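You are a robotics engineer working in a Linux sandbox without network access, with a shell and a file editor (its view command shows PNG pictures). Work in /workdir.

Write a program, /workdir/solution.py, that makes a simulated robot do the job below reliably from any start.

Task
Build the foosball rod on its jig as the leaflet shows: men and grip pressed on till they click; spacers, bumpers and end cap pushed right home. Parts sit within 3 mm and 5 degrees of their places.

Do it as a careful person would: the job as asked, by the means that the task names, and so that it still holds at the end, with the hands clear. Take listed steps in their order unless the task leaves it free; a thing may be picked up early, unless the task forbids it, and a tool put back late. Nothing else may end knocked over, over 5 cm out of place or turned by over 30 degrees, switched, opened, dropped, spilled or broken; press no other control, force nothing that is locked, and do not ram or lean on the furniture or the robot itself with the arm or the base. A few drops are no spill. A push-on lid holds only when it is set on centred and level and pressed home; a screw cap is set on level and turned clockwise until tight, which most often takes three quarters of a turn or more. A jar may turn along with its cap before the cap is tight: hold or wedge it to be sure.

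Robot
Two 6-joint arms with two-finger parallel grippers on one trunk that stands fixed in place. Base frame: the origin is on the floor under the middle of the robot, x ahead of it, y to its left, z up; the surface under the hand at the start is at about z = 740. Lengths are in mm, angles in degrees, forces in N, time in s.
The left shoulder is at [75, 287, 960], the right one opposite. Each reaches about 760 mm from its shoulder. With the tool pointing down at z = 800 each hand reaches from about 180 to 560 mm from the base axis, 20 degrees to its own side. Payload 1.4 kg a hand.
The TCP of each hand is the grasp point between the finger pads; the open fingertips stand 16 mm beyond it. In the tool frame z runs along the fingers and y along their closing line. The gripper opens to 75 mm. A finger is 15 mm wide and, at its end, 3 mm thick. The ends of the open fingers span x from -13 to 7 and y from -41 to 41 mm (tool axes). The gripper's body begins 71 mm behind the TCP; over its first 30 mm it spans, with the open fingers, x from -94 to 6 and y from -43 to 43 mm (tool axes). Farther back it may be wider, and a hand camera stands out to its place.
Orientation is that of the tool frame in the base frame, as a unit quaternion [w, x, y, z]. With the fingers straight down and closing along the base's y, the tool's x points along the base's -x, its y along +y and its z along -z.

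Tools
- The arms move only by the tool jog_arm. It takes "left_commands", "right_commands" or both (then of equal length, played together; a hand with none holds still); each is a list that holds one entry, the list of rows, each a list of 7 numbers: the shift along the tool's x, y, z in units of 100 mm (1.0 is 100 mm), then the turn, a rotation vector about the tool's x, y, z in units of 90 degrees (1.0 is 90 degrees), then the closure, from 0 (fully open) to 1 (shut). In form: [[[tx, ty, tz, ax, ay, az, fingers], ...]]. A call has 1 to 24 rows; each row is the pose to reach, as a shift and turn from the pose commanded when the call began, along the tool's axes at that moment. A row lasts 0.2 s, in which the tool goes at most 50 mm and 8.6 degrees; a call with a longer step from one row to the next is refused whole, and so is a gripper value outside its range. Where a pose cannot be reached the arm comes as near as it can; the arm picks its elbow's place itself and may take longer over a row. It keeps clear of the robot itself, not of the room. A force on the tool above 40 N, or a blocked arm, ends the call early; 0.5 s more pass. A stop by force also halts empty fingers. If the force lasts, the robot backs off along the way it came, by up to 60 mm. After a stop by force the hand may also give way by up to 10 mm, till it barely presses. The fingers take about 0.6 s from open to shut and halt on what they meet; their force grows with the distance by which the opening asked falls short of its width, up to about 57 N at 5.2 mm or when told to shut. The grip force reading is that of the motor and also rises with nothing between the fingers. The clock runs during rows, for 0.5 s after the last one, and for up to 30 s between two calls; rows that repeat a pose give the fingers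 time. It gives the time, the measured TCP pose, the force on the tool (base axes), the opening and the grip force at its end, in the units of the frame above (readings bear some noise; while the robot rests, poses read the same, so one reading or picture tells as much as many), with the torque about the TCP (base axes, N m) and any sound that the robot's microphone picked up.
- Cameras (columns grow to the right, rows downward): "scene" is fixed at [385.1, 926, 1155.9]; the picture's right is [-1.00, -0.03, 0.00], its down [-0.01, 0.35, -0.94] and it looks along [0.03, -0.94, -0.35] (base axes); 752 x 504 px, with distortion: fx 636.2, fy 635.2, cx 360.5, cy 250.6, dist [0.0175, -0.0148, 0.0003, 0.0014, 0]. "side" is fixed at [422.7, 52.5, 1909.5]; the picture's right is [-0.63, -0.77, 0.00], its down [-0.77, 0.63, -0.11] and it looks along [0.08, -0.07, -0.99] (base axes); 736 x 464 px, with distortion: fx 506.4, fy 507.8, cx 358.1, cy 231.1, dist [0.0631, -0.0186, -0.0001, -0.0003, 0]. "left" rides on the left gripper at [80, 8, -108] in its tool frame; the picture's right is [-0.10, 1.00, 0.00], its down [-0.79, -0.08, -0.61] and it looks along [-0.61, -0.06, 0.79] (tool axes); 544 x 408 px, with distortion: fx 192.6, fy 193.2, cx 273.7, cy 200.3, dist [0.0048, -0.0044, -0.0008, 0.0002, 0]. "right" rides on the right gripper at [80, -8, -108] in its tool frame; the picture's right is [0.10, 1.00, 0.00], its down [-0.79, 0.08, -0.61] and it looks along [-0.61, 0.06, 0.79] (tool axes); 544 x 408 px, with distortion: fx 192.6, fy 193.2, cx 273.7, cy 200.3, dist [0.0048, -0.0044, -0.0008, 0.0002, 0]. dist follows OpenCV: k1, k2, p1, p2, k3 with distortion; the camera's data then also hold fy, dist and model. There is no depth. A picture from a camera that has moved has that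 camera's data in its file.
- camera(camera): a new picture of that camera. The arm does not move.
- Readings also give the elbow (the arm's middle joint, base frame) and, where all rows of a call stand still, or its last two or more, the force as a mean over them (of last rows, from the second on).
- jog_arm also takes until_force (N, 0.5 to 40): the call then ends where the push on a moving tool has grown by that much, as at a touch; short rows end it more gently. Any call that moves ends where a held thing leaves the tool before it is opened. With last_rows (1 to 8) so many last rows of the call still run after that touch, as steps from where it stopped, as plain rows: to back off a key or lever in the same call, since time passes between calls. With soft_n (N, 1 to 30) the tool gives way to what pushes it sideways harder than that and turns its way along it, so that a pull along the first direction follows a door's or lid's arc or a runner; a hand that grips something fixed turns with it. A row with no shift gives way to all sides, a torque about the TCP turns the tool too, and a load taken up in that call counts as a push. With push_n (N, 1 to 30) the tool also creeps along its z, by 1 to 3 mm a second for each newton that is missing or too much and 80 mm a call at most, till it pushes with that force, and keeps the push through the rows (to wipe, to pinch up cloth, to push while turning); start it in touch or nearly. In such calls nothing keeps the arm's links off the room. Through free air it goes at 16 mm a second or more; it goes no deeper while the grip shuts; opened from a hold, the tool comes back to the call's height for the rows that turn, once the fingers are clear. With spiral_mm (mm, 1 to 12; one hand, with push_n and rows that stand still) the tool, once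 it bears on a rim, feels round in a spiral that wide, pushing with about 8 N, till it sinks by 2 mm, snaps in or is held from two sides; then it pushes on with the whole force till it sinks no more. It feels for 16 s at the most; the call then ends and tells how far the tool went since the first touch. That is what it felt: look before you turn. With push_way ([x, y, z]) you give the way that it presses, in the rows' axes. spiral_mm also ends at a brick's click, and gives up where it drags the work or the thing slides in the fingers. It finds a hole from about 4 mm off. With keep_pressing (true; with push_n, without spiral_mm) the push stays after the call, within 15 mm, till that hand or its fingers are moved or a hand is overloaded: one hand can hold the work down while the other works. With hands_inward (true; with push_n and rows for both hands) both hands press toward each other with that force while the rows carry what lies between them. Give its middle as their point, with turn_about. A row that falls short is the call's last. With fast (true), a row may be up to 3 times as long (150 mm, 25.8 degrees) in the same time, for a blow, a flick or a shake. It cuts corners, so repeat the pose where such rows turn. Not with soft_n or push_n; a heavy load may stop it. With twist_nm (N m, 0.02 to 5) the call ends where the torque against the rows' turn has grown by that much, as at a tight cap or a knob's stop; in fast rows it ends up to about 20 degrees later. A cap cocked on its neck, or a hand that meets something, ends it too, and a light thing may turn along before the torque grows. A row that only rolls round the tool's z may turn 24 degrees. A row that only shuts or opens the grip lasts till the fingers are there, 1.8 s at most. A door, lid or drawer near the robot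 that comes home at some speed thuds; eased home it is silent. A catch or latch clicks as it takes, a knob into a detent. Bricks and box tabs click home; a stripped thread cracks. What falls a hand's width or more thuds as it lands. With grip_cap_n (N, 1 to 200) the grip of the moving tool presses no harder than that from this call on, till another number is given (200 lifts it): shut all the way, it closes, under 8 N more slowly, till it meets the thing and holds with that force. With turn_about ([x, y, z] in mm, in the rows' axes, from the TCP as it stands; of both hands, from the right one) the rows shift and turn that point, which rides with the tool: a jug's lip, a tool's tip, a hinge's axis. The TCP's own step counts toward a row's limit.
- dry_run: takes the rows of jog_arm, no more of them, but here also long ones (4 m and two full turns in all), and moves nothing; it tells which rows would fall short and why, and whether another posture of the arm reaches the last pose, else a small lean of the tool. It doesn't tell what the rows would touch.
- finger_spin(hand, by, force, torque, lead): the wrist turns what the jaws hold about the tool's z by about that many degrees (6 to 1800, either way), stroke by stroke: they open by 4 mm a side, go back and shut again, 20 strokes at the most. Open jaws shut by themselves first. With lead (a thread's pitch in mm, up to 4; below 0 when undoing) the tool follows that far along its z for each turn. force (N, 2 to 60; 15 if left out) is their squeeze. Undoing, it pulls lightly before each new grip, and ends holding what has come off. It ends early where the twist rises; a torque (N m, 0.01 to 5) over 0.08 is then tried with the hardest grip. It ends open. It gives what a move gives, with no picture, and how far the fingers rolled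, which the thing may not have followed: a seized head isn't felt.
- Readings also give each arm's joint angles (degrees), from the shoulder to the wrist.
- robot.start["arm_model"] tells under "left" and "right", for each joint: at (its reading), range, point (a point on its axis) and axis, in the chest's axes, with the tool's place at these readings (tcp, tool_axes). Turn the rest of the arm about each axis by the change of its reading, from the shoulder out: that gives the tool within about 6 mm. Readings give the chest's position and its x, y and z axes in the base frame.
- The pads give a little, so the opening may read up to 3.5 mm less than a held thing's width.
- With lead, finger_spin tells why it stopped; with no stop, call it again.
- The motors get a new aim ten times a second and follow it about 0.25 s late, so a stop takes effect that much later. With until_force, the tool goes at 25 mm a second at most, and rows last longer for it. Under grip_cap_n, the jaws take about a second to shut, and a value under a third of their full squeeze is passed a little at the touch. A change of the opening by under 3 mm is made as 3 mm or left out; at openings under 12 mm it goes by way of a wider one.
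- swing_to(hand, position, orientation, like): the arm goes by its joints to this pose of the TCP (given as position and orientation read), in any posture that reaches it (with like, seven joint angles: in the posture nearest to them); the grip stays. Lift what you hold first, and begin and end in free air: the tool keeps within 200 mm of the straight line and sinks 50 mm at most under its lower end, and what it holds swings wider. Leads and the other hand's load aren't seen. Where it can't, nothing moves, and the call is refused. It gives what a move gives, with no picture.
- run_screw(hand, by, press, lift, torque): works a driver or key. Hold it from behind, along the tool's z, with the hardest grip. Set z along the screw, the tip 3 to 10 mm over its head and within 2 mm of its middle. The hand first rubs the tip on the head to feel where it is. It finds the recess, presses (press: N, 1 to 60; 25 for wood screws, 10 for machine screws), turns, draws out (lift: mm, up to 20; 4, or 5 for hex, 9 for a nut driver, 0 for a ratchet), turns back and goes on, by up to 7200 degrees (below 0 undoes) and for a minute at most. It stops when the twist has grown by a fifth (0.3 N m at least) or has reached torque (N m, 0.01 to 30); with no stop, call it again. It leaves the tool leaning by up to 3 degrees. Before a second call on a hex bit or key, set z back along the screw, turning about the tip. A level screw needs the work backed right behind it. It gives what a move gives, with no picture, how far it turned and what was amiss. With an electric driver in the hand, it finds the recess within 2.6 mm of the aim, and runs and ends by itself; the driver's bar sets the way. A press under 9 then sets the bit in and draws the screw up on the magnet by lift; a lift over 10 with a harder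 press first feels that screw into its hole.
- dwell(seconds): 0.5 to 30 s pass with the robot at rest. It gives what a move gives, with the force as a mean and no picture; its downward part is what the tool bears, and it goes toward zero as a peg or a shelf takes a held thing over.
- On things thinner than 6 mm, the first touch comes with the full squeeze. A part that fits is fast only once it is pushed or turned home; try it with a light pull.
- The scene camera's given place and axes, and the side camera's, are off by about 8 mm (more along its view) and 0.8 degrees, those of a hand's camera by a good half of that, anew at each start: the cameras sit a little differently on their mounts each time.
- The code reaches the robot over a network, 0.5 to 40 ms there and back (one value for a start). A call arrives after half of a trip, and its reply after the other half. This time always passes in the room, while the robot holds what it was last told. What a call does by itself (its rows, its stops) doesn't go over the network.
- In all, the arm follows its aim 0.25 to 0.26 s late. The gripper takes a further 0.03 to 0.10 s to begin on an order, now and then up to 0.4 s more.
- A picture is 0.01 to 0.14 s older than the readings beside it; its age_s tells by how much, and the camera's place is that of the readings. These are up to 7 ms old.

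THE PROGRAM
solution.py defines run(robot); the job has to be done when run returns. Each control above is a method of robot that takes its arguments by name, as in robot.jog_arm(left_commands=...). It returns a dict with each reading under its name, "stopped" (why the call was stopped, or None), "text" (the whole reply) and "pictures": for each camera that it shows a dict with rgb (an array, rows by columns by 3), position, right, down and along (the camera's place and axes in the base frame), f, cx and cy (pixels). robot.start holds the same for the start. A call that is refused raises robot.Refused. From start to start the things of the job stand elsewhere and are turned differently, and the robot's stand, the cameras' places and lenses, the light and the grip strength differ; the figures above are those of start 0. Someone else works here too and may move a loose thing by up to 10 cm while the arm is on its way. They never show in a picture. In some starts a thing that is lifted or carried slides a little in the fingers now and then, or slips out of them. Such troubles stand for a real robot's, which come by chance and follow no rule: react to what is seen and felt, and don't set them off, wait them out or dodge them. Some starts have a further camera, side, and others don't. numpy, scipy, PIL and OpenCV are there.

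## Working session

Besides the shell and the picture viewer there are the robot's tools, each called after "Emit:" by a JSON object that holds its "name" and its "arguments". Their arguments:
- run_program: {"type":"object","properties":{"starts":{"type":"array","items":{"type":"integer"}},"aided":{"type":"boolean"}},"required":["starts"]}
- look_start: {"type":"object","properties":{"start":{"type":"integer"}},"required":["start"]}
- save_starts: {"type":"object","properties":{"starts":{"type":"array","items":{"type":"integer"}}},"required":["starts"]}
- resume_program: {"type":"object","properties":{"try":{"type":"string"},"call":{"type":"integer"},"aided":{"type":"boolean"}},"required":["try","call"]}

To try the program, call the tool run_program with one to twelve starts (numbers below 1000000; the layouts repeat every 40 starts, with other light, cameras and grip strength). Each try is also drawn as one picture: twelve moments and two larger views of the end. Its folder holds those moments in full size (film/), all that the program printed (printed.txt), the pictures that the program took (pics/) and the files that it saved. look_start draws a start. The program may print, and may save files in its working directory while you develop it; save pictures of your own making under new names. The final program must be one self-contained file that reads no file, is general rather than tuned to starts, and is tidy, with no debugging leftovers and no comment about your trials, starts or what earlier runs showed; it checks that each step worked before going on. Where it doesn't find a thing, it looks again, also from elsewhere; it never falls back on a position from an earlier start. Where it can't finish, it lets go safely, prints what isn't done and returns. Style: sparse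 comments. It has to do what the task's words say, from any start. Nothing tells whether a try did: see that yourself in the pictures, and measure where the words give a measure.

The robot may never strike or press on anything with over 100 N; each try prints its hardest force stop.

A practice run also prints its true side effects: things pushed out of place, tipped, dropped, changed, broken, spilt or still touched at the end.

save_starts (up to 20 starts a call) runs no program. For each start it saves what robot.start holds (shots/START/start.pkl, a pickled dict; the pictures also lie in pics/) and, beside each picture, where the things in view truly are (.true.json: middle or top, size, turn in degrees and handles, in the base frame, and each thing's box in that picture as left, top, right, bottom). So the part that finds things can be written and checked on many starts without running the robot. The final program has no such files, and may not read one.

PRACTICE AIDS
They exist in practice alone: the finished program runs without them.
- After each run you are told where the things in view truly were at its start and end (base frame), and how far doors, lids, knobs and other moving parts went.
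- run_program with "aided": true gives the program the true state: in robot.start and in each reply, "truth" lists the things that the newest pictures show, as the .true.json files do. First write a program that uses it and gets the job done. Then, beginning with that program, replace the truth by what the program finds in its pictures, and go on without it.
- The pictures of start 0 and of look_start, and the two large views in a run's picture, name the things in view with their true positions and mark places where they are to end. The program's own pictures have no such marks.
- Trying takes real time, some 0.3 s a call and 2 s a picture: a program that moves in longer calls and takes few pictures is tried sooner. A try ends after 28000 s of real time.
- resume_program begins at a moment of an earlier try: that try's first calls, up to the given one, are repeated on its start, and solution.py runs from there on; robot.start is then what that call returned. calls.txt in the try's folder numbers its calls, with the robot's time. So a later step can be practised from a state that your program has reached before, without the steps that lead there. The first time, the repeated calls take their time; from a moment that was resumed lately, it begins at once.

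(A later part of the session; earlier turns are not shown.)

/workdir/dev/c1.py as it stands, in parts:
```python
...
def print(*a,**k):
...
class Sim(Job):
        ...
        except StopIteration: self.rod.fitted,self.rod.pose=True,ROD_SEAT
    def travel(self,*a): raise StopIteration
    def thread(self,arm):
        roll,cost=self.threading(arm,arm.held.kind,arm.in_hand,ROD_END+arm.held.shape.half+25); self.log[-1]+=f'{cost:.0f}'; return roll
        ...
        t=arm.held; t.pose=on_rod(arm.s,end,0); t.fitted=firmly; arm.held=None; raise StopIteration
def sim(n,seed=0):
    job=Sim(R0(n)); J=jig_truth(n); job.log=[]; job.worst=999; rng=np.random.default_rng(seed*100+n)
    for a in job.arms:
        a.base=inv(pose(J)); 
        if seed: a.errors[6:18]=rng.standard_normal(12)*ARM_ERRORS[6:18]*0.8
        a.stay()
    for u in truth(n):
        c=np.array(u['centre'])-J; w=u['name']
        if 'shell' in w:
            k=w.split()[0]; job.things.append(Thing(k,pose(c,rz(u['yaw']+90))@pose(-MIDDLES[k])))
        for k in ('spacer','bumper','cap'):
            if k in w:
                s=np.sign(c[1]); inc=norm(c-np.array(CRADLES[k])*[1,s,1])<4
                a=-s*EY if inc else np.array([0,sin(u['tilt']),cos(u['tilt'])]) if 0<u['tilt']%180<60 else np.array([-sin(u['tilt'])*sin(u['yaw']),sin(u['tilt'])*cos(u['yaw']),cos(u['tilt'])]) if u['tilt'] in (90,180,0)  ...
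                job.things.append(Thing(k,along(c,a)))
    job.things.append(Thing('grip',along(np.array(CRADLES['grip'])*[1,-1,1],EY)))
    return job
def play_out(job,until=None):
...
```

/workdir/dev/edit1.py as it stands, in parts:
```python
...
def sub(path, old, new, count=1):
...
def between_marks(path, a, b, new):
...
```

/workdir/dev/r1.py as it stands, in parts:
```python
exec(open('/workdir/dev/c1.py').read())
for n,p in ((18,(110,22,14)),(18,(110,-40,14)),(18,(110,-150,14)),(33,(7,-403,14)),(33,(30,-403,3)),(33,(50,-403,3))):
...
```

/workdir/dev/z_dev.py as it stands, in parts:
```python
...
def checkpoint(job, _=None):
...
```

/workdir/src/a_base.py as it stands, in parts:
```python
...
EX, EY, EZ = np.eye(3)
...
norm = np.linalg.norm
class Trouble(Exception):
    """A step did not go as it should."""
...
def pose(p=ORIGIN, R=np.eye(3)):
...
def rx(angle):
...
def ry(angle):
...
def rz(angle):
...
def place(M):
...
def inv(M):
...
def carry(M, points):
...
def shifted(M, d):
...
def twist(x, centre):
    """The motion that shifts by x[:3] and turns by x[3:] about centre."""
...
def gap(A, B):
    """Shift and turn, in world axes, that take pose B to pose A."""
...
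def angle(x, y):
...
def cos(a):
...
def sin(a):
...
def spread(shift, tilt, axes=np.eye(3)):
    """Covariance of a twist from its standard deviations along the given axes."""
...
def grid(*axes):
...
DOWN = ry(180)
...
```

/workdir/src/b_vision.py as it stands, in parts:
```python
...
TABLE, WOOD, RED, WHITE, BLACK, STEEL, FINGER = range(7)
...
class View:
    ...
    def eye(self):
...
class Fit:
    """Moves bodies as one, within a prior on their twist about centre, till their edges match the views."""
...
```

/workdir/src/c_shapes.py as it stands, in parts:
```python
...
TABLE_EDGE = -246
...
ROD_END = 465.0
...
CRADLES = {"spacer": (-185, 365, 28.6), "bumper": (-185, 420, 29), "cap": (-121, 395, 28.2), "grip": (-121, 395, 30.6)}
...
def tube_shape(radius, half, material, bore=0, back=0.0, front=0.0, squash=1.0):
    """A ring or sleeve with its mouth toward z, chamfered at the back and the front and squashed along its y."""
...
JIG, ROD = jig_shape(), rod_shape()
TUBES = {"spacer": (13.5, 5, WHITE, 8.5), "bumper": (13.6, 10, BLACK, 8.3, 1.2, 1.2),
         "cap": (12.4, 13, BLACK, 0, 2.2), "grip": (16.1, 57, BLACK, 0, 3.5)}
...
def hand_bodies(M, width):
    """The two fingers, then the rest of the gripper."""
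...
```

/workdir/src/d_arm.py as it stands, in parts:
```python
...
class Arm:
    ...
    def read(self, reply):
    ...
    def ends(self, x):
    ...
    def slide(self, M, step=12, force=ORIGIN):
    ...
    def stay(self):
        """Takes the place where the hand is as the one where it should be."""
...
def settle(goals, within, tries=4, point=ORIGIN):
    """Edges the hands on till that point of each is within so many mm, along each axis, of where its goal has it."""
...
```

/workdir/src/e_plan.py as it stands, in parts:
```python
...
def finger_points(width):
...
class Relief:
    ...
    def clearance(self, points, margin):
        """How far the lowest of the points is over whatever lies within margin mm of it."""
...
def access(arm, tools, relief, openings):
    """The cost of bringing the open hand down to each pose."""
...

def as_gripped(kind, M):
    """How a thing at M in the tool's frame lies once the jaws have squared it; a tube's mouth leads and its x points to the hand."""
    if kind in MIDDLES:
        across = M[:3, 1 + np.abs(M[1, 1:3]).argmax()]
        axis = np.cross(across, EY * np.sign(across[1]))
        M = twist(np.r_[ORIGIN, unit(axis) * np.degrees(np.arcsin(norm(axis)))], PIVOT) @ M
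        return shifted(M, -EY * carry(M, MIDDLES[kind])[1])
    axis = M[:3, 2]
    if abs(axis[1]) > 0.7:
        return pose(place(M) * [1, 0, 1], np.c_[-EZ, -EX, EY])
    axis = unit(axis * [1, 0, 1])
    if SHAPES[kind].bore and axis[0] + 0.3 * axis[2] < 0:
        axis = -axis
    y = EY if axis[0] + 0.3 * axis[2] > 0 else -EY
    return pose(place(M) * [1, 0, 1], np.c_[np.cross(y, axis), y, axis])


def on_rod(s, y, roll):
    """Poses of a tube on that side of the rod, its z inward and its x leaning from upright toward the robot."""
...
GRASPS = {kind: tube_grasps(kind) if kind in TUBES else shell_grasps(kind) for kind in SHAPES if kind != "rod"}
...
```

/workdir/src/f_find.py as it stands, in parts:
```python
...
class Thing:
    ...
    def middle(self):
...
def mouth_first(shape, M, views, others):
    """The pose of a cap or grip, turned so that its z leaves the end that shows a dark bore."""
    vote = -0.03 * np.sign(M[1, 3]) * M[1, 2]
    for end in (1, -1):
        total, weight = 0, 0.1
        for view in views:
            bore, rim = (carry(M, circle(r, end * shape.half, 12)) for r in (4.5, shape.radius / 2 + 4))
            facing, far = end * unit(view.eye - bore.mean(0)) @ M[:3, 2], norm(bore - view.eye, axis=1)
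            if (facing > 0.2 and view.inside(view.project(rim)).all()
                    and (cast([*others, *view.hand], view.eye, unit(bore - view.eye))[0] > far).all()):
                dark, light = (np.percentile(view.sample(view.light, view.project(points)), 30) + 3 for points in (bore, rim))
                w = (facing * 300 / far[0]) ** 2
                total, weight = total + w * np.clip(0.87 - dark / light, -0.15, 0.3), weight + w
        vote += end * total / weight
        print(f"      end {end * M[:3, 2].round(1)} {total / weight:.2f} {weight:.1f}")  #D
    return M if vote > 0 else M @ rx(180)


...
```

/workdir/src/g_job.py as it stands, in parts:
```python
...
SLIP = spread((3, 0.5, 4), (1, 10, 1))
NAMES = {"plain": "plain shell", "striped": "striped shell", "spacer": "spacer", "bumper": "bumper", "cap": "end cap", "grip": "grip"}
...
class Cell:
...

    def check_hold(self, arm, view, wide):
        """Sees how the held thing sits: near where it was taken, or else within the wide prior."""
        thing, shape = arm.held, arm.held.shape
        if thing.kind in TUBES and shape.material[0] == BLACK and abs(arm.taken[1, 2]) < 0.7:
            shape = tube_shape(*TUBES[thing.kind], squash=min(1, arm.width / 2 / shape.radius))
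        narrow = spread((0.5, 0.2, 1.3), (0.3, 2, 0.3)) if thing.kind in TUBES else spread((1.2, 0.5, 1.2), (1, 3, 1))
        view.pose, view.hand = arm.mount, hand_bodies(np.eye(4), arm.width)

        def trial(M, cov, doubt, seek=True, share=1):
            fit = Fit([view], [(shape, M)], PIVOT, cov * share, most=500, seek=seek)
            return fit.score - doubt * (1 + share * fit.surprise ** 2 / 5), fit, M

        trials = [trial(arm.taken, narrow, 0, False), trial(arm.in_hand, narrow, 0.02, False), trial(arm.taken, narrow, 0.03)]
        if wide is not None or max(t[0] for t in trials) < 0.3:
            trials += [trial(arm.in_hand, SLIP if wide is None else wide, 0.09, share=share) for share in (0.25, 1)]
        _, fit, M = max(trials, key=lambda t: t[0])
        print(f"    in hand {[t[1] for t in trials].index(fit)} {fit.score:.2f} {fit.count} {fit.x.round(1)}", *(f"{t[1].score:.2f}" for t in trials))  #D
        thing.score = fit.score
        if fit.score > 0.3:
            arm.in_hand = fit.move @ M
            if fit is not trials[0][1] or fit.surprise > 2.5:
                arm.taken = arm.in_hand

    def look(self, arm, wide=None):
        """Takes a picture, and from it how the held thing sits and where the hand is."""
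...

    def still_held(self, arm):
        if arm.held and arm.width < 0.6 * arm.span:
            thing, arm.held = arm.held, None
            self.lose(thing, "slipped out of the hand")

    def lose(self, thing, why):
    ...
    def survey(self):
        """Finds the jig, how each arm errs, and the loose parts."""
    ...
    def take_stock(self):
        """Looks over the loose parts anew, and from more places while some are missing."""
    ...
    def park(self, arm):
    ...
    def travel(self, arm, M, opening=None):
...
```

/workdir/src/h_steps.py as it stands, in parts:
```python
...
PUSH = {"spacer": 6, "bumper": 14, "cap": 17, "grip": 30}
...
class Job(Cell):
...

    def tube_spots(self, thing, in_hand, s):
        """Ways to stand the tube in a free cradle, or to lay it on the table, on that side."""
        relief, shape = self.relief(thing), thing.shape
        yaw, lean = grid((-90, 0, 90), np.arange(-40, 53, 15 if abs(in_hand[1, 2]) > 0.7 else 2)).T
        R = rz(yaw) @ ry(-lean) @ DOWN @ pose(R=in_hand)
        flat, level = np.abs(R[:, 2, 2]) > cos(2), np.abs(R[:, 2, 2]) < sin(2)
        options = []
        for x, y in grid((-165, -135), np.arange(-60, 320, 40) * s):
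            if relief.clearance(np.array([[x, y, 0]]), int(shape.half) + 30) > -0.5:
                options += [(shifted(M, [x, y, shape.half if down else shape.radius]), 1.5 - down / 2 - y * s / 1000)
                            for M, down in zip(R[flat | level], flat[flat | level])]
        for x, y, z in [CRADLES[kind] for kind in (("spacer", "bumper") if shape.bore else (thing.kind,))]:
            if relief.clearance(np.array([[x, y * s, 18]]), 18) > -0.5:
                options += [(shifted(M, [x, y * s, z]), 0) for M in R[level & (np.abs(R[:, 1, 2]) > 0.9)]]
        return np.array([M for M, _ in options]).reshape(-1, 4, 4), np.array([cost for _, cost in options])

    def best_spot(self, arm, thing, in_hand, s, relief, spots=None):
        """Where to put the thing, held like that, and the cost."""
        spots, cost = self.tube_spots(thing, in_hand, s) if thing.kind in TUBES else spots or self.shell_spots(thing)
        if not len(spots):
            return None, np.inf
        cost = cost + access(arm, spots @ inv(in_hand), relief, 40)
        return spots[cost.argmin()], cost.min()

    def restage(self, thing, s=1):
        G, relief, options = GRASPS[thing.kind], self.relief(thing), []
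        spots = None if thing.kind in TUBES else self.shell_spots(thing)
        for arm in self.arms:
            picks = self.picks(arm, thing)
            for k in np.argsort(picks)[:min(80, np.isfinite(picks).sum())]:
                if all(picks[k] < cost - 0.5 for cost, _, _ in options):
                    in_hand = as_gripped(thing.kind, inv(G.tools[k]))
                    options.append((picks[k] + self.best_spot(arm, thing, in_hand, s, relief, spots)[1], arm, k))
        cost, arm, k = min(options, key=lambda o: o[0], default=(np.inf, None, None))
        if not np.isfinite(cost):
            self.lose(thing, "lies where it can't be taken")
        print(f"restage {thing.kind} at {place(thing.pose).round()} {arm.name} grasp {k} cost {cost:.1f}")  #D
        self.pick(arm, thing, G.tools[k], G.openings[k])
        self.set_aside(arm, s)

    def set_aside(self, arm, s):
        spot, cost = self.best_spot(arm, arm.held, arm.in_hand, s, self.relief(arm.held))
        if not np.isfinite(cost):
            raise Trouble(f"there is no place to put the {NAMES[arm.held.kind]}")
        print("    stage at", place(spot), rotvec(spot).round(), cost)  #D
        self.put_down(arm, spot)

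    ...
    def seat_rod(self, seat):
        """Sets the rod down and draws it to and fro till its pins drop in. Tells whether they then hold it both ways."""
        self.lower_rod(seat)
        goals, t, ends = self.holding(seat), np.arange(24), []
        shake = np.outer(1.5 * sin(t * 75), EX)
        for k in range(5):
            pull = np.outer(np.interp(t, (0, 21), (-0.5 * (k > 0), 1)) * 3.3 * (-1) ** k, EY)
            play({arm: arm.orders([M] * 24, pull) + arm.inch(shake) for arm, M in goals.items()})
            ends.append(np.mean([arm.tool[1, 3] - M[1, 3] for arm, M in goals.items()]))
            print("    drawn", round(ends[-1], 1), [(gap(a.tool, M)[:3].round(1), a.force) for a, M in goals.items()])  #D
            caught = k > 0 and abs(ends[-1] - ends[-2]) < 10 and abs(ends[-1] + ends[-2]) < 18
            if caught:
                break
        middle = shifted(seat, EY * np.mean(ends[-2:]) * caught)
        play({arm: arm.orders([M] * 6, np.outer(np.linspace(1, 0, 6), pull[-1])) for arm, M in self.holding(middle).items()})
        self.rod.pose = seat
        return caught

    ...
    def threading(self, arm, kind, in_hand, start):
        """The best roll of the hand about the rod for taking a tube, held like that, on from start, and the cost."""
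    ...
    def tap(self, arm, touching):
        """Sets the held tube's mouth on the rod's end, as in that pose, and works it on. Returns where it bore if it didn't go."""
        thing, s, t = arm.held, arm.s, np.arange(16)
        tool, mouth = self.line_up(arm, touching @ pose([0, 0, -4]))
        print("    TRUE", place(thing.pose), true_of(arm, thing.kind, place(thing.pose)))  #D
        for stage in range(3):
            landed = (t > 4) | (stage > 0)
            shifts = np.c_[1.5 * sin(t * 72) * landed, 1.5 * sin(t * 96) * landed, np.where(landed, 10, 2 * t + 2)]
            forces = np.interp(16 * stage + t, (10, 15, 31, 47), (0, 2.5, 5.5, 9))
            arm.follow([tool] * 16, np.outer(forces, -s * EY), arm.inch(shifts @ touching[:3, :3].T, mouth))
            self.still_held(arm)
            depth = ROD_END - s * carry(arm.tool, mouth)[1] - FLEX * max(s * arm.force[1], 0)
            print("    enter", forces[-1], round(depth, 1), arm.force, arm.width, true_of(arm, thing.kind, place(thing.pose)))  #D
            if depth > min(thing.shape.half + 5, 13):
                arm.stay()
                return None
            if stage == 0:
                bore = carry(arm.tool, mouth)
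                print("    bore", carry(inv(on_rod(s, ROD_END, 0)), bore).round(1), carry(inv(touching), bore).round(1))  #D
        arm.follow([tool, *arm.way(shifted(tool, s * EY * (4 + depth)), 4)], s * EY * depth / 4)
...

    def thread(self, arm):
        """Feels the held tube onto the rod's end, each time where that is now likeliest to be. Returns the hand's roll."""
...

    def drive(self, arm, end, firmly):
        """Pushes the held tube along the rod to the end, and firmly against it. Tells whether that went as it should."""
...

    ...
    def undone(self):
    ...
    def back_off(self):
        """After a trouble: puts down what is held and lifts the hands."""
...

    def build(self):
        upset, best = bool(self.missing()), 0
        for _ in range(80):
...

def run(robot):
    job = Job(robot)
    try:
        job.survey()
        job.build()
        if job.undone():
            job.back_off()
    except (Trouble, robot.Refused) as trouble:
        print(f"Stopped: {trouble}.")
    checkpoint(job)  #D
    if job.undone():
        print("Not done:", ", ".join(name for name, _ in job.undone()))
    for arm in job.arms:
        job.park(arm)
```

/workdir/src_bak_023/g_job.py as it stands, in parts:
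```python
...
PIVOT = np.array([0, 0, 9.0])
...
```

View /workdir/v/a.png

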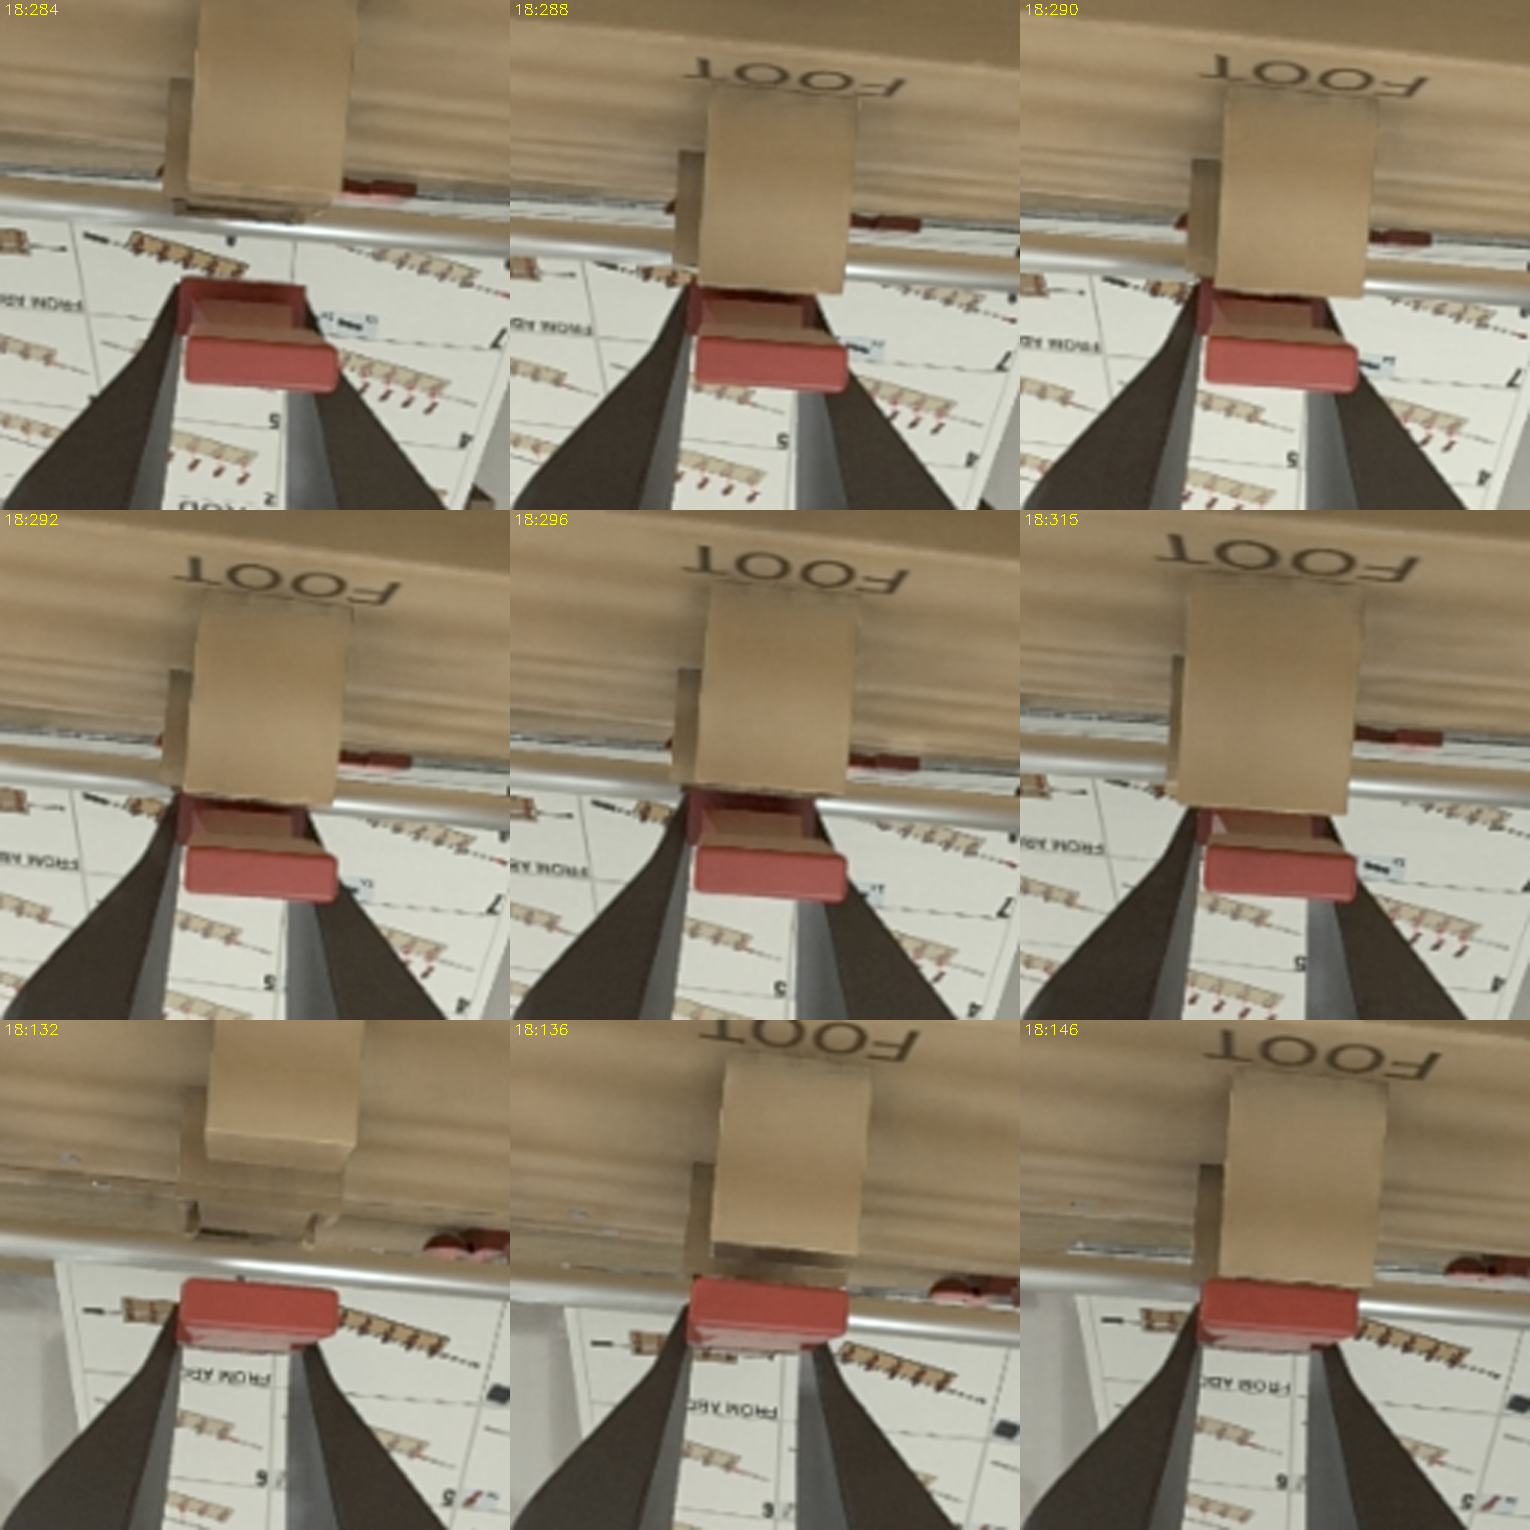

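```bash
cd /workdir; cat dev/edit1.py; cat > dev/ed30.py <<'E'
exec(open('/workdir/dev/edit1.py').read())
G,H,F='/workdir/src/g_job.py','/workdir/src/h_steps.py','/workdir/src/f_find.py'
between_marks(G,'    def check_hold(self','        trials = [trial(arm.taken, narrow, 0, False)','''    def held_shape(self, arm):
        thing = arm.held
        if thing.kind in TUBES and thing.shape.material[0] == BLACK and abs(arm.taken[1, 2]) < 0.7:
            return tube_shape(*TUBES[thing.kind], squash=min(1, arm.width / 2 / thing.shape.radius))
        return thing.shape

    def check_hold(self, arm, view, wide):
        """Sees how the held thing sits: near where it was taken, or else within the wide prior."""
        thing, shape, jig = arm.held, self.held_shape(arm), [(JIG, inv(arm.tool))]
        narrow = spread((0.5, 0.2, 1.3), (0.3, 2, 0.3)) if thing.kind in TUBES else spread((1.2, 0.5, 1.2), (1, 3, 1))
        view.pose, view.hand = arm.mount, hand_bodies(np.eye(4), arm.width)

        def trial(M, cov, doubt, seek=True, share=1):
            fit = Fit([view], [(shape, M)], PIVOT, cov * share, jig, most=500, seek=seek)
            return fit.score - doubt * (1 + share * fit.surprise ** 2 / 5), fit, M

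''')
sub(G,'''    def still_held(self, arm):''','''    def backwardness(self, arm, view):
        """How much better the held cap or grip suits the view with its chamfered, closed end leading."""
        shape, M = self.held_shape(arm), arm.held.pose
        ahead, back = (Fit([view], [(shape, P)], place(M), spread(1, 2), most=500).score for P in (M, M @ rx(180)))
        print(f"    backward {back - ahead:.2f}")  #D
        return back - ahead

    def still_held(self, arm):''')
sub(F,"vote = -0.03 * np.sign(M[1, 3]) * M[1, 2]","vote = -(0.12 if M[2, 3] > 24 else 0.02) * np.sign(M[1, 3]) * M[1, 2]")
sub(H,"abs(ends[-1] - ends[-2]) < 10 and","abs(ends[-1] - ends[-2]) < 12.5 and")
sub(H,"forces = np.interp(16 * stage + t, (10, 15, 31, 47), (0, 2.5, 5.5, 9))","forces = np.interp(16 * stage + t, (10, 15, 31, 47), (0, 2.5, 5.5, 9)).clip(0, PUSH[thing.kind] - 2.5)")
between_marks(H,'    def thread(self, arm):','    def drive(self','''    def approach(self, arm):
        """Brings the held tube before the rod's end. Returns the hand's roll and the tube's pose when it touches."""
        thing = arm.held
        roll, cost = self.threading(arm, thing.kind, arm.in_hand, ROD_END + thing.shape.half + 25)
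        if abs(arm.in_hand[1, 2]) > 0.7 or not np.isfinite(cost):
            raise Trouble(f"the {NAMES[thing.kind]} sits badly in the hand")
        touching = on_rod(arm.s, ROD_END + thing.shape.half, roll)
        self.travel(arm, touching @ pose([0, 0, -22]) @ inv(arm.in_hand))
        return roll, touching

    def thread(self, arm):
        """Feels the held tube onto the rod's end, each time where that is now likeliest to be. Returns the hand's roll."""
        thing, planned, doubt = arm.held, None, 0
        spots = grid(np.arange(-7, 7.1, 0.5), np.arange(-4, 4.1, 0.5))
        for _ in range(12):
            if planned is None or norm(gap(arm.in_hand, planned)) > 8:
                (roll, touching), planned = self.approach(arm), arm.in_hand
                hope, drift = 1 / (1 + norm((spots - [0.5, 0]) / [4, 3], axis=1) ** 2) ** 3, np.zeros(2)
            else:
                aim = spots[hope.argmax()]
                print("TAP", aim, drift.round(1))  #D
                bore = self.tap(arm, touching @ pose([*(aim - drift), 0]))
                if bore is None:
                    print("RESULT", carry(inv(touching), carry(arm.tool @ arm.in_hand, EZ * thing.shape.half)).round(1), True)  #D
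                    return roll
                bore = carry(inv(touching), bore)[:2]
                hope *= 1 - 0.9 * np.exp(-0.5 * (norm(spots - bore, axis=1) / 1.3) ** 2)
                drift = np.clip(drift + 0.5 * (bore - aim), -3, 3)
            view = self.look(arm, SLIP)
            doubt += 0 if thing.shape.bore else min(self.backwardness(arm, view) - 0.01, 0.05)
            if doubt > 0.06:
                arm.in_hand = arm.taken = as_gripped(thing.kind, arm.in_hand @ rx(180))
                raise Trouble(f"the {NAMES[thing.kind]} is the wrong way round")
        raise Trouble(f"the {NAMES[thing.kind]} doesn't go on the rod")

''')
between_marks(H,'    def tube_spots(self','    def best_spot(self','''    def tube_spots(self, thing, in_hand, s):
        """Ways to stand the tube in a free cradle, or to lay it on the table, on that side."""
        relief, shape = self.relief(thing), thing.shape
        yaw, lean = grid((-90, 0, 90), np.arange(-40, 53, 15 if abs(in_hand[1, 2]) > 0.7 else 2)).T
        R = rz(yaw) @ ry(-lean) @ DOWN @ pose(R=in_hand)
        slope = np.degrees(np.arcsin(np.abs(R[:, 2, 2]).clip(0, 1)))
        askew = np.minimum(slope, 90 - slope)
        rests = -carry(R, shape.hull)[..., 2].min(1)
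        heights = np.maximum(rests, 1 - carry(R @ inv(in_hand), finger_points(40))[..., 2].min(1))
        # Laid on its side, it may roll.
        costs = 1 + 0.5 * (slope < 45) + askew / 8 + (heights - rests) / 3
        options = []
        for x, y in grid((-165, -135), np.arange(-60, 320, 40) * s):
            if relief.clearance(np.array([[x, y, 0]]), int(shape.half) + 30) > -0.5:
                options += [(shifted(R[k], [x, y, heights[k]]), costs[k] - y * s / 1000) for k in np.flatnonzero((askew < 2) | (lean % 10 == 0))]
        for x, y, z in [CRADLES[kind] for kind in (("spacer", "bumper") if shape.bore else (thing.kind,))]:
            if relief.clearance(np.array([[x, y * s, 18]]), 18) > -0.5:
                options += [(shifted(M, [x, y * s, z]), 0) for M in R[(slope < 2) & (np.abs(R[:, 1, 2]) > 0.9)]]
        return np.array([M for M, _ in options]).reshape(-1, 4, 4), np.array([cost for _, cost in options])

''')
sub(H,'''        if not np.isfinite(cost):
            self.lose(thing, "lies where it can't be taken")
''','''        if not np.isfinite(cost):
            return self.shove(thing)
''')
sub(H,'''    def set_aside(self, arm, s):''','''    def shoves(self, thing):
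        """Ways to push the thing over the table, best first: cost, direction and length."""
        hull, floor, G = carry(thing.pose, thing.shape.hull), self.relief(thing, self.rod), GRASPS[thing.kind]
        relief, options = self.relief(thing), []
        for heading, length in grid(np.arange(0, 360, 22.5), (25, 50, 80)):
            way = np.array([cos(heading), sin(heading), 0])
            swept = hull + np.outer(np.arange(5, length + 1, 5), way)[:, None]
            if floor.clearance(swept, 0).min() > -2 and swept[-1, :, 0].min() > TABLE_EDGE + 25 and np.abs(swept[-1, :, 1]).max() < 585:
                tools = shifted(thing.pose, way * length) @ G.tools
                cost = min((access(arm, tools, relief, G.openings) + G.costs).min() for arm in self.arms)
                rolling = norm(np.cross(way, thing.pose[:3, 2])) * (thing.kind in TUBES and abs(thing.pose[2, 2]) < 0.7)
                options.append((min(cost, 9 + way[0]) + length / 80 + 2 * rolling, way, length))
        return sorted(options, key=lambda o: o[0])

    def shove(self, thing):
        """Pushes a thing that the jaws can't get at, with the shut fingertips, toward where they can."""
        hull, around, relief = carry(thing.pose, thing.shape.hull) - thing.middle, self.relief(), self.relief(thing)
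        room, lean, yaw, roll = grid((6, 14, 24), np.arange(0, 64, 6), np.arange(-90, 91, 15), np.arange(0, 360, 45)).T
        tips = rz(yaw) @ ry(-lean) @ DOWN @ rz(roll) @ pose([-0.4, 0, -16])
        tips = shifted(tips, np.outer(max(thing.middle[2] / 2, 2) - carry(tips, finger_points(0))[..., 2].min(1), EZ))
        for _, way, length in self.shoves(thing):
            behind = -(hull @ way)[np.abs(hull @ np.cross(EZ, way)) < 17].min()
            starts = shifted(tips, thing.middle * [1, 1, 0] - np.outer(behind + room, way))
            costs = np.array([access(arm, starts, around, 0) + access(arm, shifted(starts, np.outer(length + room, way)), relief, 0)
                              for arm in self.arms]) + lean / 60 + room / 20
            if costs.min() < 6:
                break
        else:
            self.lose(thing, "lies where it can't be taken")
        i, k = np.unravel_index(costs.argmin(), costs.shape)
        arm, start = self.arms[i], starts[k]
        print(f"shove {thing.kind} at {place(thing.pose).round()} {way.round(1)} {length} {arm.name} {room[k], lean[k], yaw[k], roll[k]} {costs.min():.1f}")  #D
        if "plan" in dir(self): return self.plan(thing, way * length)  #D
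        self.travel(arm, shifted(start, EZ * 30), 0)
        self.look(arm)
        settle({arm: start}, 1.5, 3)
        arm.slide(shifted(start, way * (length + room[k])), 4)
        arm.stay()
        arm.slide(shifted(arm.goal, EZ * 35 - way * 10), 8)
        self.things.remove(thing)
        self.take_stock()

    def set_aside(self, arm, s):''')
between_marks(H,'def run(robot):','    for arm in job.arms:\n        job.park(arm)','''def run(robot):
    job = Job(robot)
    for part in (job.build, job.finish):
        try:
            part()
        except (Trouble, robot.Refused) as trouble:
            print(f"Stopped: {trouble}.")
    checkpoint(job)  #D
    if job.undone():
        print("Not done:", ", ".join(name for name, _ in job.undone()))
''')
s=open(H).read(); s=s.replace('    for arm in job.arms:\n        job.park(arm)','').rstrip()+'\n'; open(H,'w').write(s)
sub(H,'''    def build(self):
        upset''','''    def finish(self):
        if self.undone():
            self.back_off()
        for arm in self.arms:
            self.park(arm)

    def build(self):
        self.survey()
        self.work()

    def work(self):
        upset''')
E
python3 dev/ed30.py; tail -20 src/h_steps.py
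cat >> dev/c1.py <<'E'
E
python3 - <<'E'
s=open('/workdir/dev/c1.py').read()
s=s.replace("    def travel(self,*a): raise StopIteration","    def travel(self,*a): raise StopIteration\n    def plan(self,thing,d): thing.pose=shifted(thing.pose,d); self.log.append('SHOVE')")
open('/workdir/dev/c1.py','w').write(s)
E
python3 dev/c1.py 0 33 18 -v | cut -c1-200 | grep -v "^plain\|^striped\|stage at"
```

```text
import re
def sub(path, old, new, count=1):
    s=open(path).read()
    assert s.count(old)>=1, (path, old[:60])
    assert count!=1 or s.count(old)==1, ('many', old[:60])
    open(path,'w').write(s.replace(old,new))
def between_marks(path, a, b, new):
    s=open(path).read(); i=s.index(a); j=s.index(b,i)
    open(path,'w').write(s[:i]+new+s[j:])

def rod_is_in(miss, slack):
    return abs(miss[0]) < 2.5 + slack and abs(miss[1]) < 3 + slack and miss[2] + 4.2 * abs(miss[3]) < 2.3 + slack and abs(miss[4]) < 10


def goes_home(kind, in_hand):
    """Whether the hand, holding the tube like that, stays clear of the rod and the men all the way."""
    return not SHAPES[kind].bore or -6 < angle(*in_hand[::2, 2]) < 26


def run(robot):
    job = Job(robot)
    for part in (job.build, job.finish):
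        try:
            part()
        except (Trouble, robot.Refused) as trouble:
            print(f"Stopped: {trouble}.")
    checkpoint(job)  #D
    if job.undone():
        print("Not done:", ", ".join(name for name, _ in job.undone()))
restage plain at [-160.  323.   14.] left grasp 30 cost 1.7
restage plain at [-31. 453.  14.] left grasp 37 cost 4.5
shove striped at [  10. -386.    0.] [-0.7 -0.7  0. ] 25.0 right (np.float64(24.0), np.float64(48.0), np.float64(0.0), np.float64(270.0)) 3.0
shove striped at [  -8. -403.    0.] [-0.4  0.9  0. ] 25.0 right (np.float64(24.0), np.float64(36.0), np.float64(-15.0), np.float64(270.0)) 4.9
restage striped at [ -17. -380.    0.] right grasp 142 cost 9.6
rod grasp left [np.float64(330.0), np.float64(65.0), np.float64(0.0), np.float64(1.0), np.float64(2.262737297840024)]
rod grasp right [np.float64(370.0), np.float64(65.0), np.float64(0.0), np.float64(-1.0), np.float64(2.8281459629335304)]
restage striped at [-193. -184.    0.] right grasp 29 cost 3.6
spacer at [-185.  365.   29.] [-0. -1. -0.] left grasp 13 cost 1.5
spacer at [-185.  365.   29.] [-0. -1. -0.] left grasp 13 cost 1.5
spacer at [-185.  365.   29.] [-0. -1. -0.] left grasp 13 cost 1.5
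spacer at [-185.  365.   29.] [-0. -1. -0.] left grasp 13 cost 1.5
spacer at [-185.  365.   29.] [-0. -1. -0.] left grasp 13 cost 1.5
spacer at [-185.  365.   29.] [-0. -1. -0.] left grasp 13 cost 1.5
spacer at [-185.  365.   29.] [-0. -1. -0.] left grasp 13 cost 1.5
spacer at [-185.  365.   29.] [-0. -1. -0.] left grasp 13 cost 1.5
spacer at [-185.  365.   29.] [-0. -1. -0.] left grasp 13 cost 1.5
spacer at [-185.  365.   29.] [-0. -1. -0.] left grasp 13 cost 1.5
spacer at [-185.  365.   29.] [-0. -1. -0.] left grasp 13 cost 1.5
spacer at [-185.  365.   29.] [-0. -1. -0.] left grasp 13 cost 1.5
spacer at [-185.  365.   29.] [-0. -1. -0.] left grasp 13 cost 1.5
spacer at [-185.  365.   29.] [-0. -1. -0.] left grasp 13 cost 1.5
spacer at [-185.  365.   29.] [-0. -1. -0.] left grasp 13 cost 1.5
spacer at [-185.  365.   29.] [-0. -1. -0.] left grasp 13 cost 1.5
spacer at [-185.  365.   29.] [-0. -1. -0.] left grasp 13 cost 1.5
spacer at [-185.  365.   29.] [-0. -1. -0.] left grasp 13 cost 1.5
spacer at [-185.  365.   29.] [-0. -1. -0.] left grasp 13 cost 1.5
spacer at [-185.  365.   29.] [-0. -1. -0.] left grasp 13 cost 1.5
spacer at [-185.  365.   29.] [-0. -1. -0.] left grasp 13 cost 1.5
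spacer at [-185.  365.   29.] [-0. -1. -0.] left grasp 13 cost 1.5
spacer at [-185.  365.   29.] [-0. -1. -0.] left grasp 13 cost 1.5
spacer at [-185.  365.   29.] [-0. -1. -0.] left grasp 13 cost 1.5
spacer at [-185.  365.   29.] [-0. -1. -0.] left grasp 13 cost 1.5
spacer at [-185.  365.   29.] [-0. -1. -0.] left grasp 13 cost 1.5
spacer at [-185.  365.   29.] [-0. -1. -0.] left grasp 13 cost 1.5
spacer at [-185.  365.   29.] [-0. -1. -0.] left grasp 13 cost 1.5
33 695 LOOP the left spacer 6s spare 13 n=16 stage=3+1 plr plr pll pll~ pll pll~ plr SHOVE SHOVE str^ str str stl str str~ stl
restage plain at [-123.  532.   14.] left grasp 33 cost 1.8
restage plain at [ 40. 335.  15.] left grasp 75 cost 3.9
18 645 FAIL the plain shells: the plain shell lies where it can't be taken 2s spare 25 n=6 stage=2+0 pll plr pll~ plr pll~ plr
```

```bash
cd /workdir; python3 - <<'E'
s=open('/workdir/dev/c1.py').read()
s=s.replace("    def travel(self,*a): raise StopIteration","    def travel(self,arm,*a):\n        if not self.rod.fitted: raise StopIteration")
s=s.replace("def sim(n,seed=0):","Arm.view=lambda s:None\nArm.locate=lambda s,*a:None\ndef sim(n,seed=0):")
open('/workdir/dev/c1.py','w').write(s)
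E
cat > dev/r3.py <<'E'
exec(open('/workdir/dev/c1.py').read())
job=sim(33); play_out(job,'the rod')
t=min(job.things,key=lambda t:norm(t.middle-[7,-403,7]))
t0=time.time()
for c,w,l in job.shoves(t)[:25]: _p(round(c,1),w.round(1),l)
_p(time.time()-t0)
_p([(u.kind,u.middle.round()) for u in job.things if norm(u.middle-t.middle)<220], angle(*t.pose[:2,0]))
E
python3 dev/r3.py
```

```text
5.2 [-0.7  0.7  0. ] 50.0
5.2 [-1.  0.  0.] 25.0
5.3 [-0.9  0.4  0. ] 25.0
5.5 [-0.9 -0.4  0. ] 25.0
5.7 [-0.9  0.4  0. ] 50.0
6.2 [-0.4  0.9  0. ] 50.0
6.3 [-0.7  0.7  0. ] 25.0
8.6 [-0.7 -0.7  0. ] 25.0
8.6 [-1.  0.  0.] 50.0
8.7 [-0.9 -0.4  0. ] 50.0
8.9 [-0.7 -0.7  0. ] 50.0
8.9 [-0.4  0.9  0. ] 25.0
8.9 [-0.4 -0.9  0. ] 25.0
9.0 [-1.  0.  0.] 80.0
9.1 [-0.9  0.4  0. ] 80.0
9.1 [-0.9 -0.4  0. ] 80.0
9.2 [-0.4 -0.9  0. ] 50.0
9.3 [-0.7 -0.7  0. ] 80.0
9.3 [0. 1. 0.] 25.0
9.3 [-0. -1.  0.] 25.0
9.6 [-0.4 -0.9  0. ] 80.0
9.6 [0. 1. 0.] 50.0
9.6 [-0. -1.  0.] 50.0
9.7 [0.4 0.9 0. ] 25.0
9.7 [ 0.4 -0.9  0. ] 25.0
0.35437846183776855
[('plain', array([ -18., -240.,   40.])), ('spacer', array([-185., -370.,   29.])), ('bumper', array([-185., -420.,   29.])), ('striped', array([   7., -403.,    7.])), ('striped', array([-112., -302.,    7.])), ('grip', array([-121., -395.,   31.]))] 80.0
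```

```bash
cd /workdir; sed -n 1,75p src/b_vision.py
```

```text
# ---------------------------------------------------------------- shapes and their edges

TABLE, WOOD, RED, WHITE, BLACK, STEEL, FINGER = range(7)
CONTRASTS = (BLACK, FINGER), (WHITE,), (RED,), (STEEL,)
SWELL = np.array([0.4, 0.4, 0.3, 1.0])  # pixels by which blur and sheen may shift such edges


def box(x0, x1, y0, y1, z0, z1):
    return grid((x0, x1), (y0, y1), (z0, z1))


def circle(r, z, n=24):
    a = np.arange(n) * 360 / n
    return np.c_[r * cos(a), r * sin(a), np.full(n, float(z))]


def cylinder(r, z0, z1, n=24):
    return np.r_[circle(r, z0, n), circle(r, z1, n)]


class Shape:
    """Convex parts as (corners, material) and flat marks as (corners, normal, material)."""

    def __init__(self, parts, marks=(), step=1.5):
        corners, edges, self.planes = [], [], []
        count = 0
        for points, _ in parts:
            hull = ConvexHull(points)
            n = hull.equations[:, :3]
            self.planes.append(hull.equations[np.unique(np.round(hull.equations, 3) + 0.0, axis=0, return_index=True)[1]])
            for i, (simplex, others) in enumerate(zip(hull.simplices, hull.neighbors)):
                for k, j in enumerate(others):
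                    if j > i and n[i] @ n[j] < 0.9995:
                        edges.append((*(np.delete(simplex, k) + count), *n[i], *n[j], -1))
            corners.append(points)
            count += len(points)
        for points, normal, material in marks:
            edges += [(count + i, count + (i + 1) % len(points), *normal, *normal, material) for i in range(len(points))]
            corners.append(points)
            count += len(points)
        self.parts, self.material = zip(*parts)
        self.corners = np.vstack(corners)
        self.middles = np.array([(p.min(0) + p.max(0)) / 2 for p in self.parts])
        self.radii = np.array([norm(p - c, axis=1).max() for p, c in zip(self.parts, self.middles)])
        self.hull = self.corners[ConvexHull(self.corners).vertices]
        edges = np.array(edges)
        a, b = self.corners[edges[:, :2].T.astype(int)]
        pieces = np.ceil(norm(b - a, axis=1) / step).astype(int)
        which = np.repeat(np.arange(len(edges)), pieces)
        share = np.concatenate([(np.arange(k) + 0.5) / k for k in pieces])[:, None]
        self.points, self.tangents = a[which] + share * (b - a)[which], unit(b - a)[which]
        self.lengths = (norm(b - a, axis=1) / pieces)[which]
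        self.n1, self.n2, self.mark = edges[which, 2:5], edges[which, 5:8], edges[which, 8].astype(int)
        self.smooth = ((self.n1 * self.n2).sum(1) > 0.86) & (self.mark < 0)
        self.lot = np.arange(len(which)) * 0.618034 % 1


def cast(bodies, eye, rays):
    """Distance, material and normal of the first hit of each unit ray on (shape, pose) bodies."""
    best, material, normal = np.full(len(rays), np.inf), np.zeros(len(rays), int), np.tile(EZ, (len(rays), 1))
    for shape, M in bodies:
        start, local = (eye - place(M)) @ M[:3, :3], rays @ M[:3, :3]
        to = shape.middles - start
        near = (to ** 2).sum(1) - np.maximum(local @ to.T, 0) ** 2 < shape.radii ** 2
        for k in np.flatnonzero(near.any(0)):
            i, planes = np.flatnonzero(near[:, k]), shape.planes[k]
            slope = local[i] @ planes[:, :3].T + 1e-12
            t = -(planes[:, :3] @ start + planes[:, 3]) / slope
            entries = np.where(slope < 0, t, -np.inf)
            entry = entries.max(1)
            hit = (entry > 0) & (entry < np.where(slope > 0, t, np.inf).min(1)) & (entry < best[i])
            i = i[hit]
            best[i], material[i], normal[i] = entry[hit], shape.material[k], planes[entries[hit].argmax(1), :3] @ M[:3, :3].T
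```

```bash
cd /workdir; cat > dev/ed31.py <<'E'
exec(open('/workdir/dev/edit1.py').read())
G,H,F,P='/workdir/src/g_job.py','/workdir/src/h_steps.py','/workdir/src/f_find.py','/workdir/src/e_plan.py'
sub(P,'''def as_gripped(kind, M):''','''def pushed(M, middle, point, way, length):
    """The poses, 5 mm apart, of a thing on the table that is pushed at a point and turns on its friction."""
    poses = []
    for k in range(length // 5):
        lever = np.cross(EZ, point + 5 * k * way - middle)
        spin = 5 * lever @ way / (30 ** 2 + lever @ lever)
        shift = 5 * way - spin * lever
        M, middle = twist(np.r_[shift, np.degrees(spin) * EZ], middle) @ M, middle + shift
        poses.append(M)
    return np.array(poses)


def as_gripped(kind, M):''')
between_marks(H,'    def shoves(self, thing):','    def set_aside(self','''    def shoves(self, thing):
        """Ways to push the thing over the table, best first: cost, point, direction and length."""
        G, relief, floor, options = GRASPS[thing.kind], self.relief(thing), self.relief(thing, self.rod), []
        edges = carry(thing.pose, thing.shape.points) - thing.middle
        for heading, aside, length in itertools.product(range(0, 360, 30), (0, -25, 25), (25, 50, 75)):
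            way, across = rz(heading)[:3, :2].T
            met = edges[np.abs(edges @ across - aside) < 3] @ way
            if not len(met):
                continue
            point = thing.middle * [1, 1, 0] + way * met.min() + across * aside
            poses = pushed(thing.pose, thing.middle, point, way, length)
            swept = carry(poses, thing.shape.hull)
            if floor.clearance(swept, 0).min() > -2 and swept[-1, :, 0].min() > TABLE_EDGE + 25 and np.abs(swept[-1, :, 1]).max() < 585:
                cost = min((access(arm, poses[-1] @ G.tools, relief, G.openings) + G.costs).min() for arm in self.arms)
                rolling = norm(np.cross(way, thing.pose[:3, 2])) * (thing.kind in TUBES and abs(thing.pose[2, 2]) < 0.7)
                options.append((min(cost, 9 + way[0]) + length / 80 + 2 * rolling, point, way, length))
        return sorted(options, key=lambda o: o[0])

    def shove(self, thing):
        """Pushes a thing that the jaws can't get at, with the shut fingertips, toward where they can."""
        around, relief = self.relief(), self.relief(thing)
        room, lean, yaw, roll = grid((7, 15, 25), np.arange(0, 64, 6), np.arange(-90, 91, 15), np.arange(0, 360, 45)).T
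        tips = rz(yaw) @ ry(-lean) @ DOWN @ rz(roll) @ pose([-0.4, 0, -16])
        tips = shifted(tips, np.outer(thing.middle[2] / 2 - 2 - carry(tips, finger_points(0))[..., 2].min(1), EZ))
        for _, point, way, length in self.shoves(thing):
            starts, ends = shifted(tips, point - np.outer(room, way)), shifted(tips, point + way * length)
            costs = np.array([access(arm, starts, around, 0) + access(arm, ends, relief, 0) for arm in self.arms]) + lean / 60 + room / 20
            if costs.min() < 6:
                break
        else:
            self.lose(thing, "lies where it can't be taken")
        i, k = np.unravel_index(costs.argmin(), costs.shape)
        arm = self.arms[i]
        print(f"shove {thing.kind} at {place(thing.pose).round()} {point.round()} {way.round(1)} {length} {arm.name} {np.array([room[k], lean[k], yaw[k], roll[k]])} {costs.min():.1f}")  #D
        if "plan" in dir(self): return self.plan(thing, pushed(thing.pose, thing.middle, point, way, length)[-1])  #D
        self.travel(arm, shifted(starts[k], EZ * 30), 0)
        self.look(arm)
        settle({arm: starts[k]}, 1.5, 3)
        arm.slide(ends[k], 4)
        arm.stay()
        arm.slide(shifted(arm.goal, EZ * 35 - way * 10), 8)
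        self.things.remove(thing)
        self.take_stock()

''')
E
python3 dev/ed31.py; sed -i 's/thing.pose=shifted(thing.pose,d); self.log/thing.pose=d; self.log/' dev/c1.py; python3 dev/c1.py 0 33 -v | cut -c1-200 | grep -v "^plain\|^striped\|stage at\|rod grasp"; for s in 1 2 3; do python3 dev/c1.py $s 33 -v | grep "shove\|^33\|restage str"; done
```

```text
restage plain at [-160.  323.   14.] left grasp 30 cost 1.7
restage plain at [-31. 453.  14.] left grasp 37 cost 4.5
shove striped at [  10. -386.    0.] [  26. -385.    0.] [-0.9  0.5  0. ] 25 right [ 25.  42.   0. 270.] 4.7
restage striped at [ -10. -380.    0.] right grasp 106 cost 8.4
restage striped at [-193. -184.    0.] right grasp 29 cost 3.6
spacer at [-185.  365.   29.] [-0. -1. -0.] left grasp 13 cost 1.5
spacer at [-185. -370.   29.] [-0.12  0.99  0.  ] right grasp 107 cost 2.0
restage bumper at [-154.  402.   18.] left grasp 1305 cost 3.2
bumper at [-185.  420.   29.] [0. 1. 0.] left grasp 50 cost 1.5
bumper at [-185. -420.   29.] [0. 1. 0.] right grasp 107 cost 2.1
cap at [-121.  395.   28.] [-0. -1. -0.] left grasp 109 cost 1.4
grip at [-121. -395.   31.] [0. 1. 0.] right grasp 58 cost 3.8
33 695 LOOP the last check 7s spare 13 n=22 stage=4+1 plr plr pll pll~ pll pll~ plr SHOVE str^ str str stl str str~ stl spl1 spr2 bul~ bul1 bur2 cal2 grr4
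shove striped at [  10. -386.    0.] [  26. -385.    0.] [-0.9  0.5  0. ] 25 right [ 25.  42.   0. 270.] 4.7
restage striped at [ -10. -380.    0.] right grasp 106 cost 8.4
restage striped at [-193. -184.    0.] right grasp 29 cost 3.5
33 695 LOOP the last check 7s spare 13 n=22 stage=4+1 plr plr pll pll~ pll pll~ plr SHOVE str^ str str stl str str~ stl spl1 spr2 bul~ bul1 bur2 cal1 grr4
shove striped at [  10. -386.    0.] [  26. -385.    0.] [-0.9  0.5  0. ] 25 right [ 25.  42.   0. 270.] 4.7
restage striped at [ -10. -380.    0.] right grasp 106 cost 8.4
restage striped at [-193. -184.    0.] right grasp 29 cost 3.6
33 695 LOOP the last check 7s spare 13 n=22 stage=4+1 plr plr pll pll~ pll pll~ plr SHOVE str^ str str stl str str~ stl spl1 spr2 bul~ bul1 bur2 cal2 grr4
shove striped at [  10. -386.    0.] [  26. -385.    0.] [-0.9  0.5  0. ] 25 right [ 25.  42.   0. 270.] 4.7
restage striped at [ -10. -380.    0.] right grasp 106 cost 8.4
restage striped at [-193. -184.    0.] right grasp 29 cost 3.6
33 695 LOOP the last check 7s spare 13 n=22 stage=4+1 plr plr pll pll~ pll pll~ plr SHOVE str^ str str stl str str~ stl spl1 spr2 bul~ bul1 bur2 cal2 grr4
```

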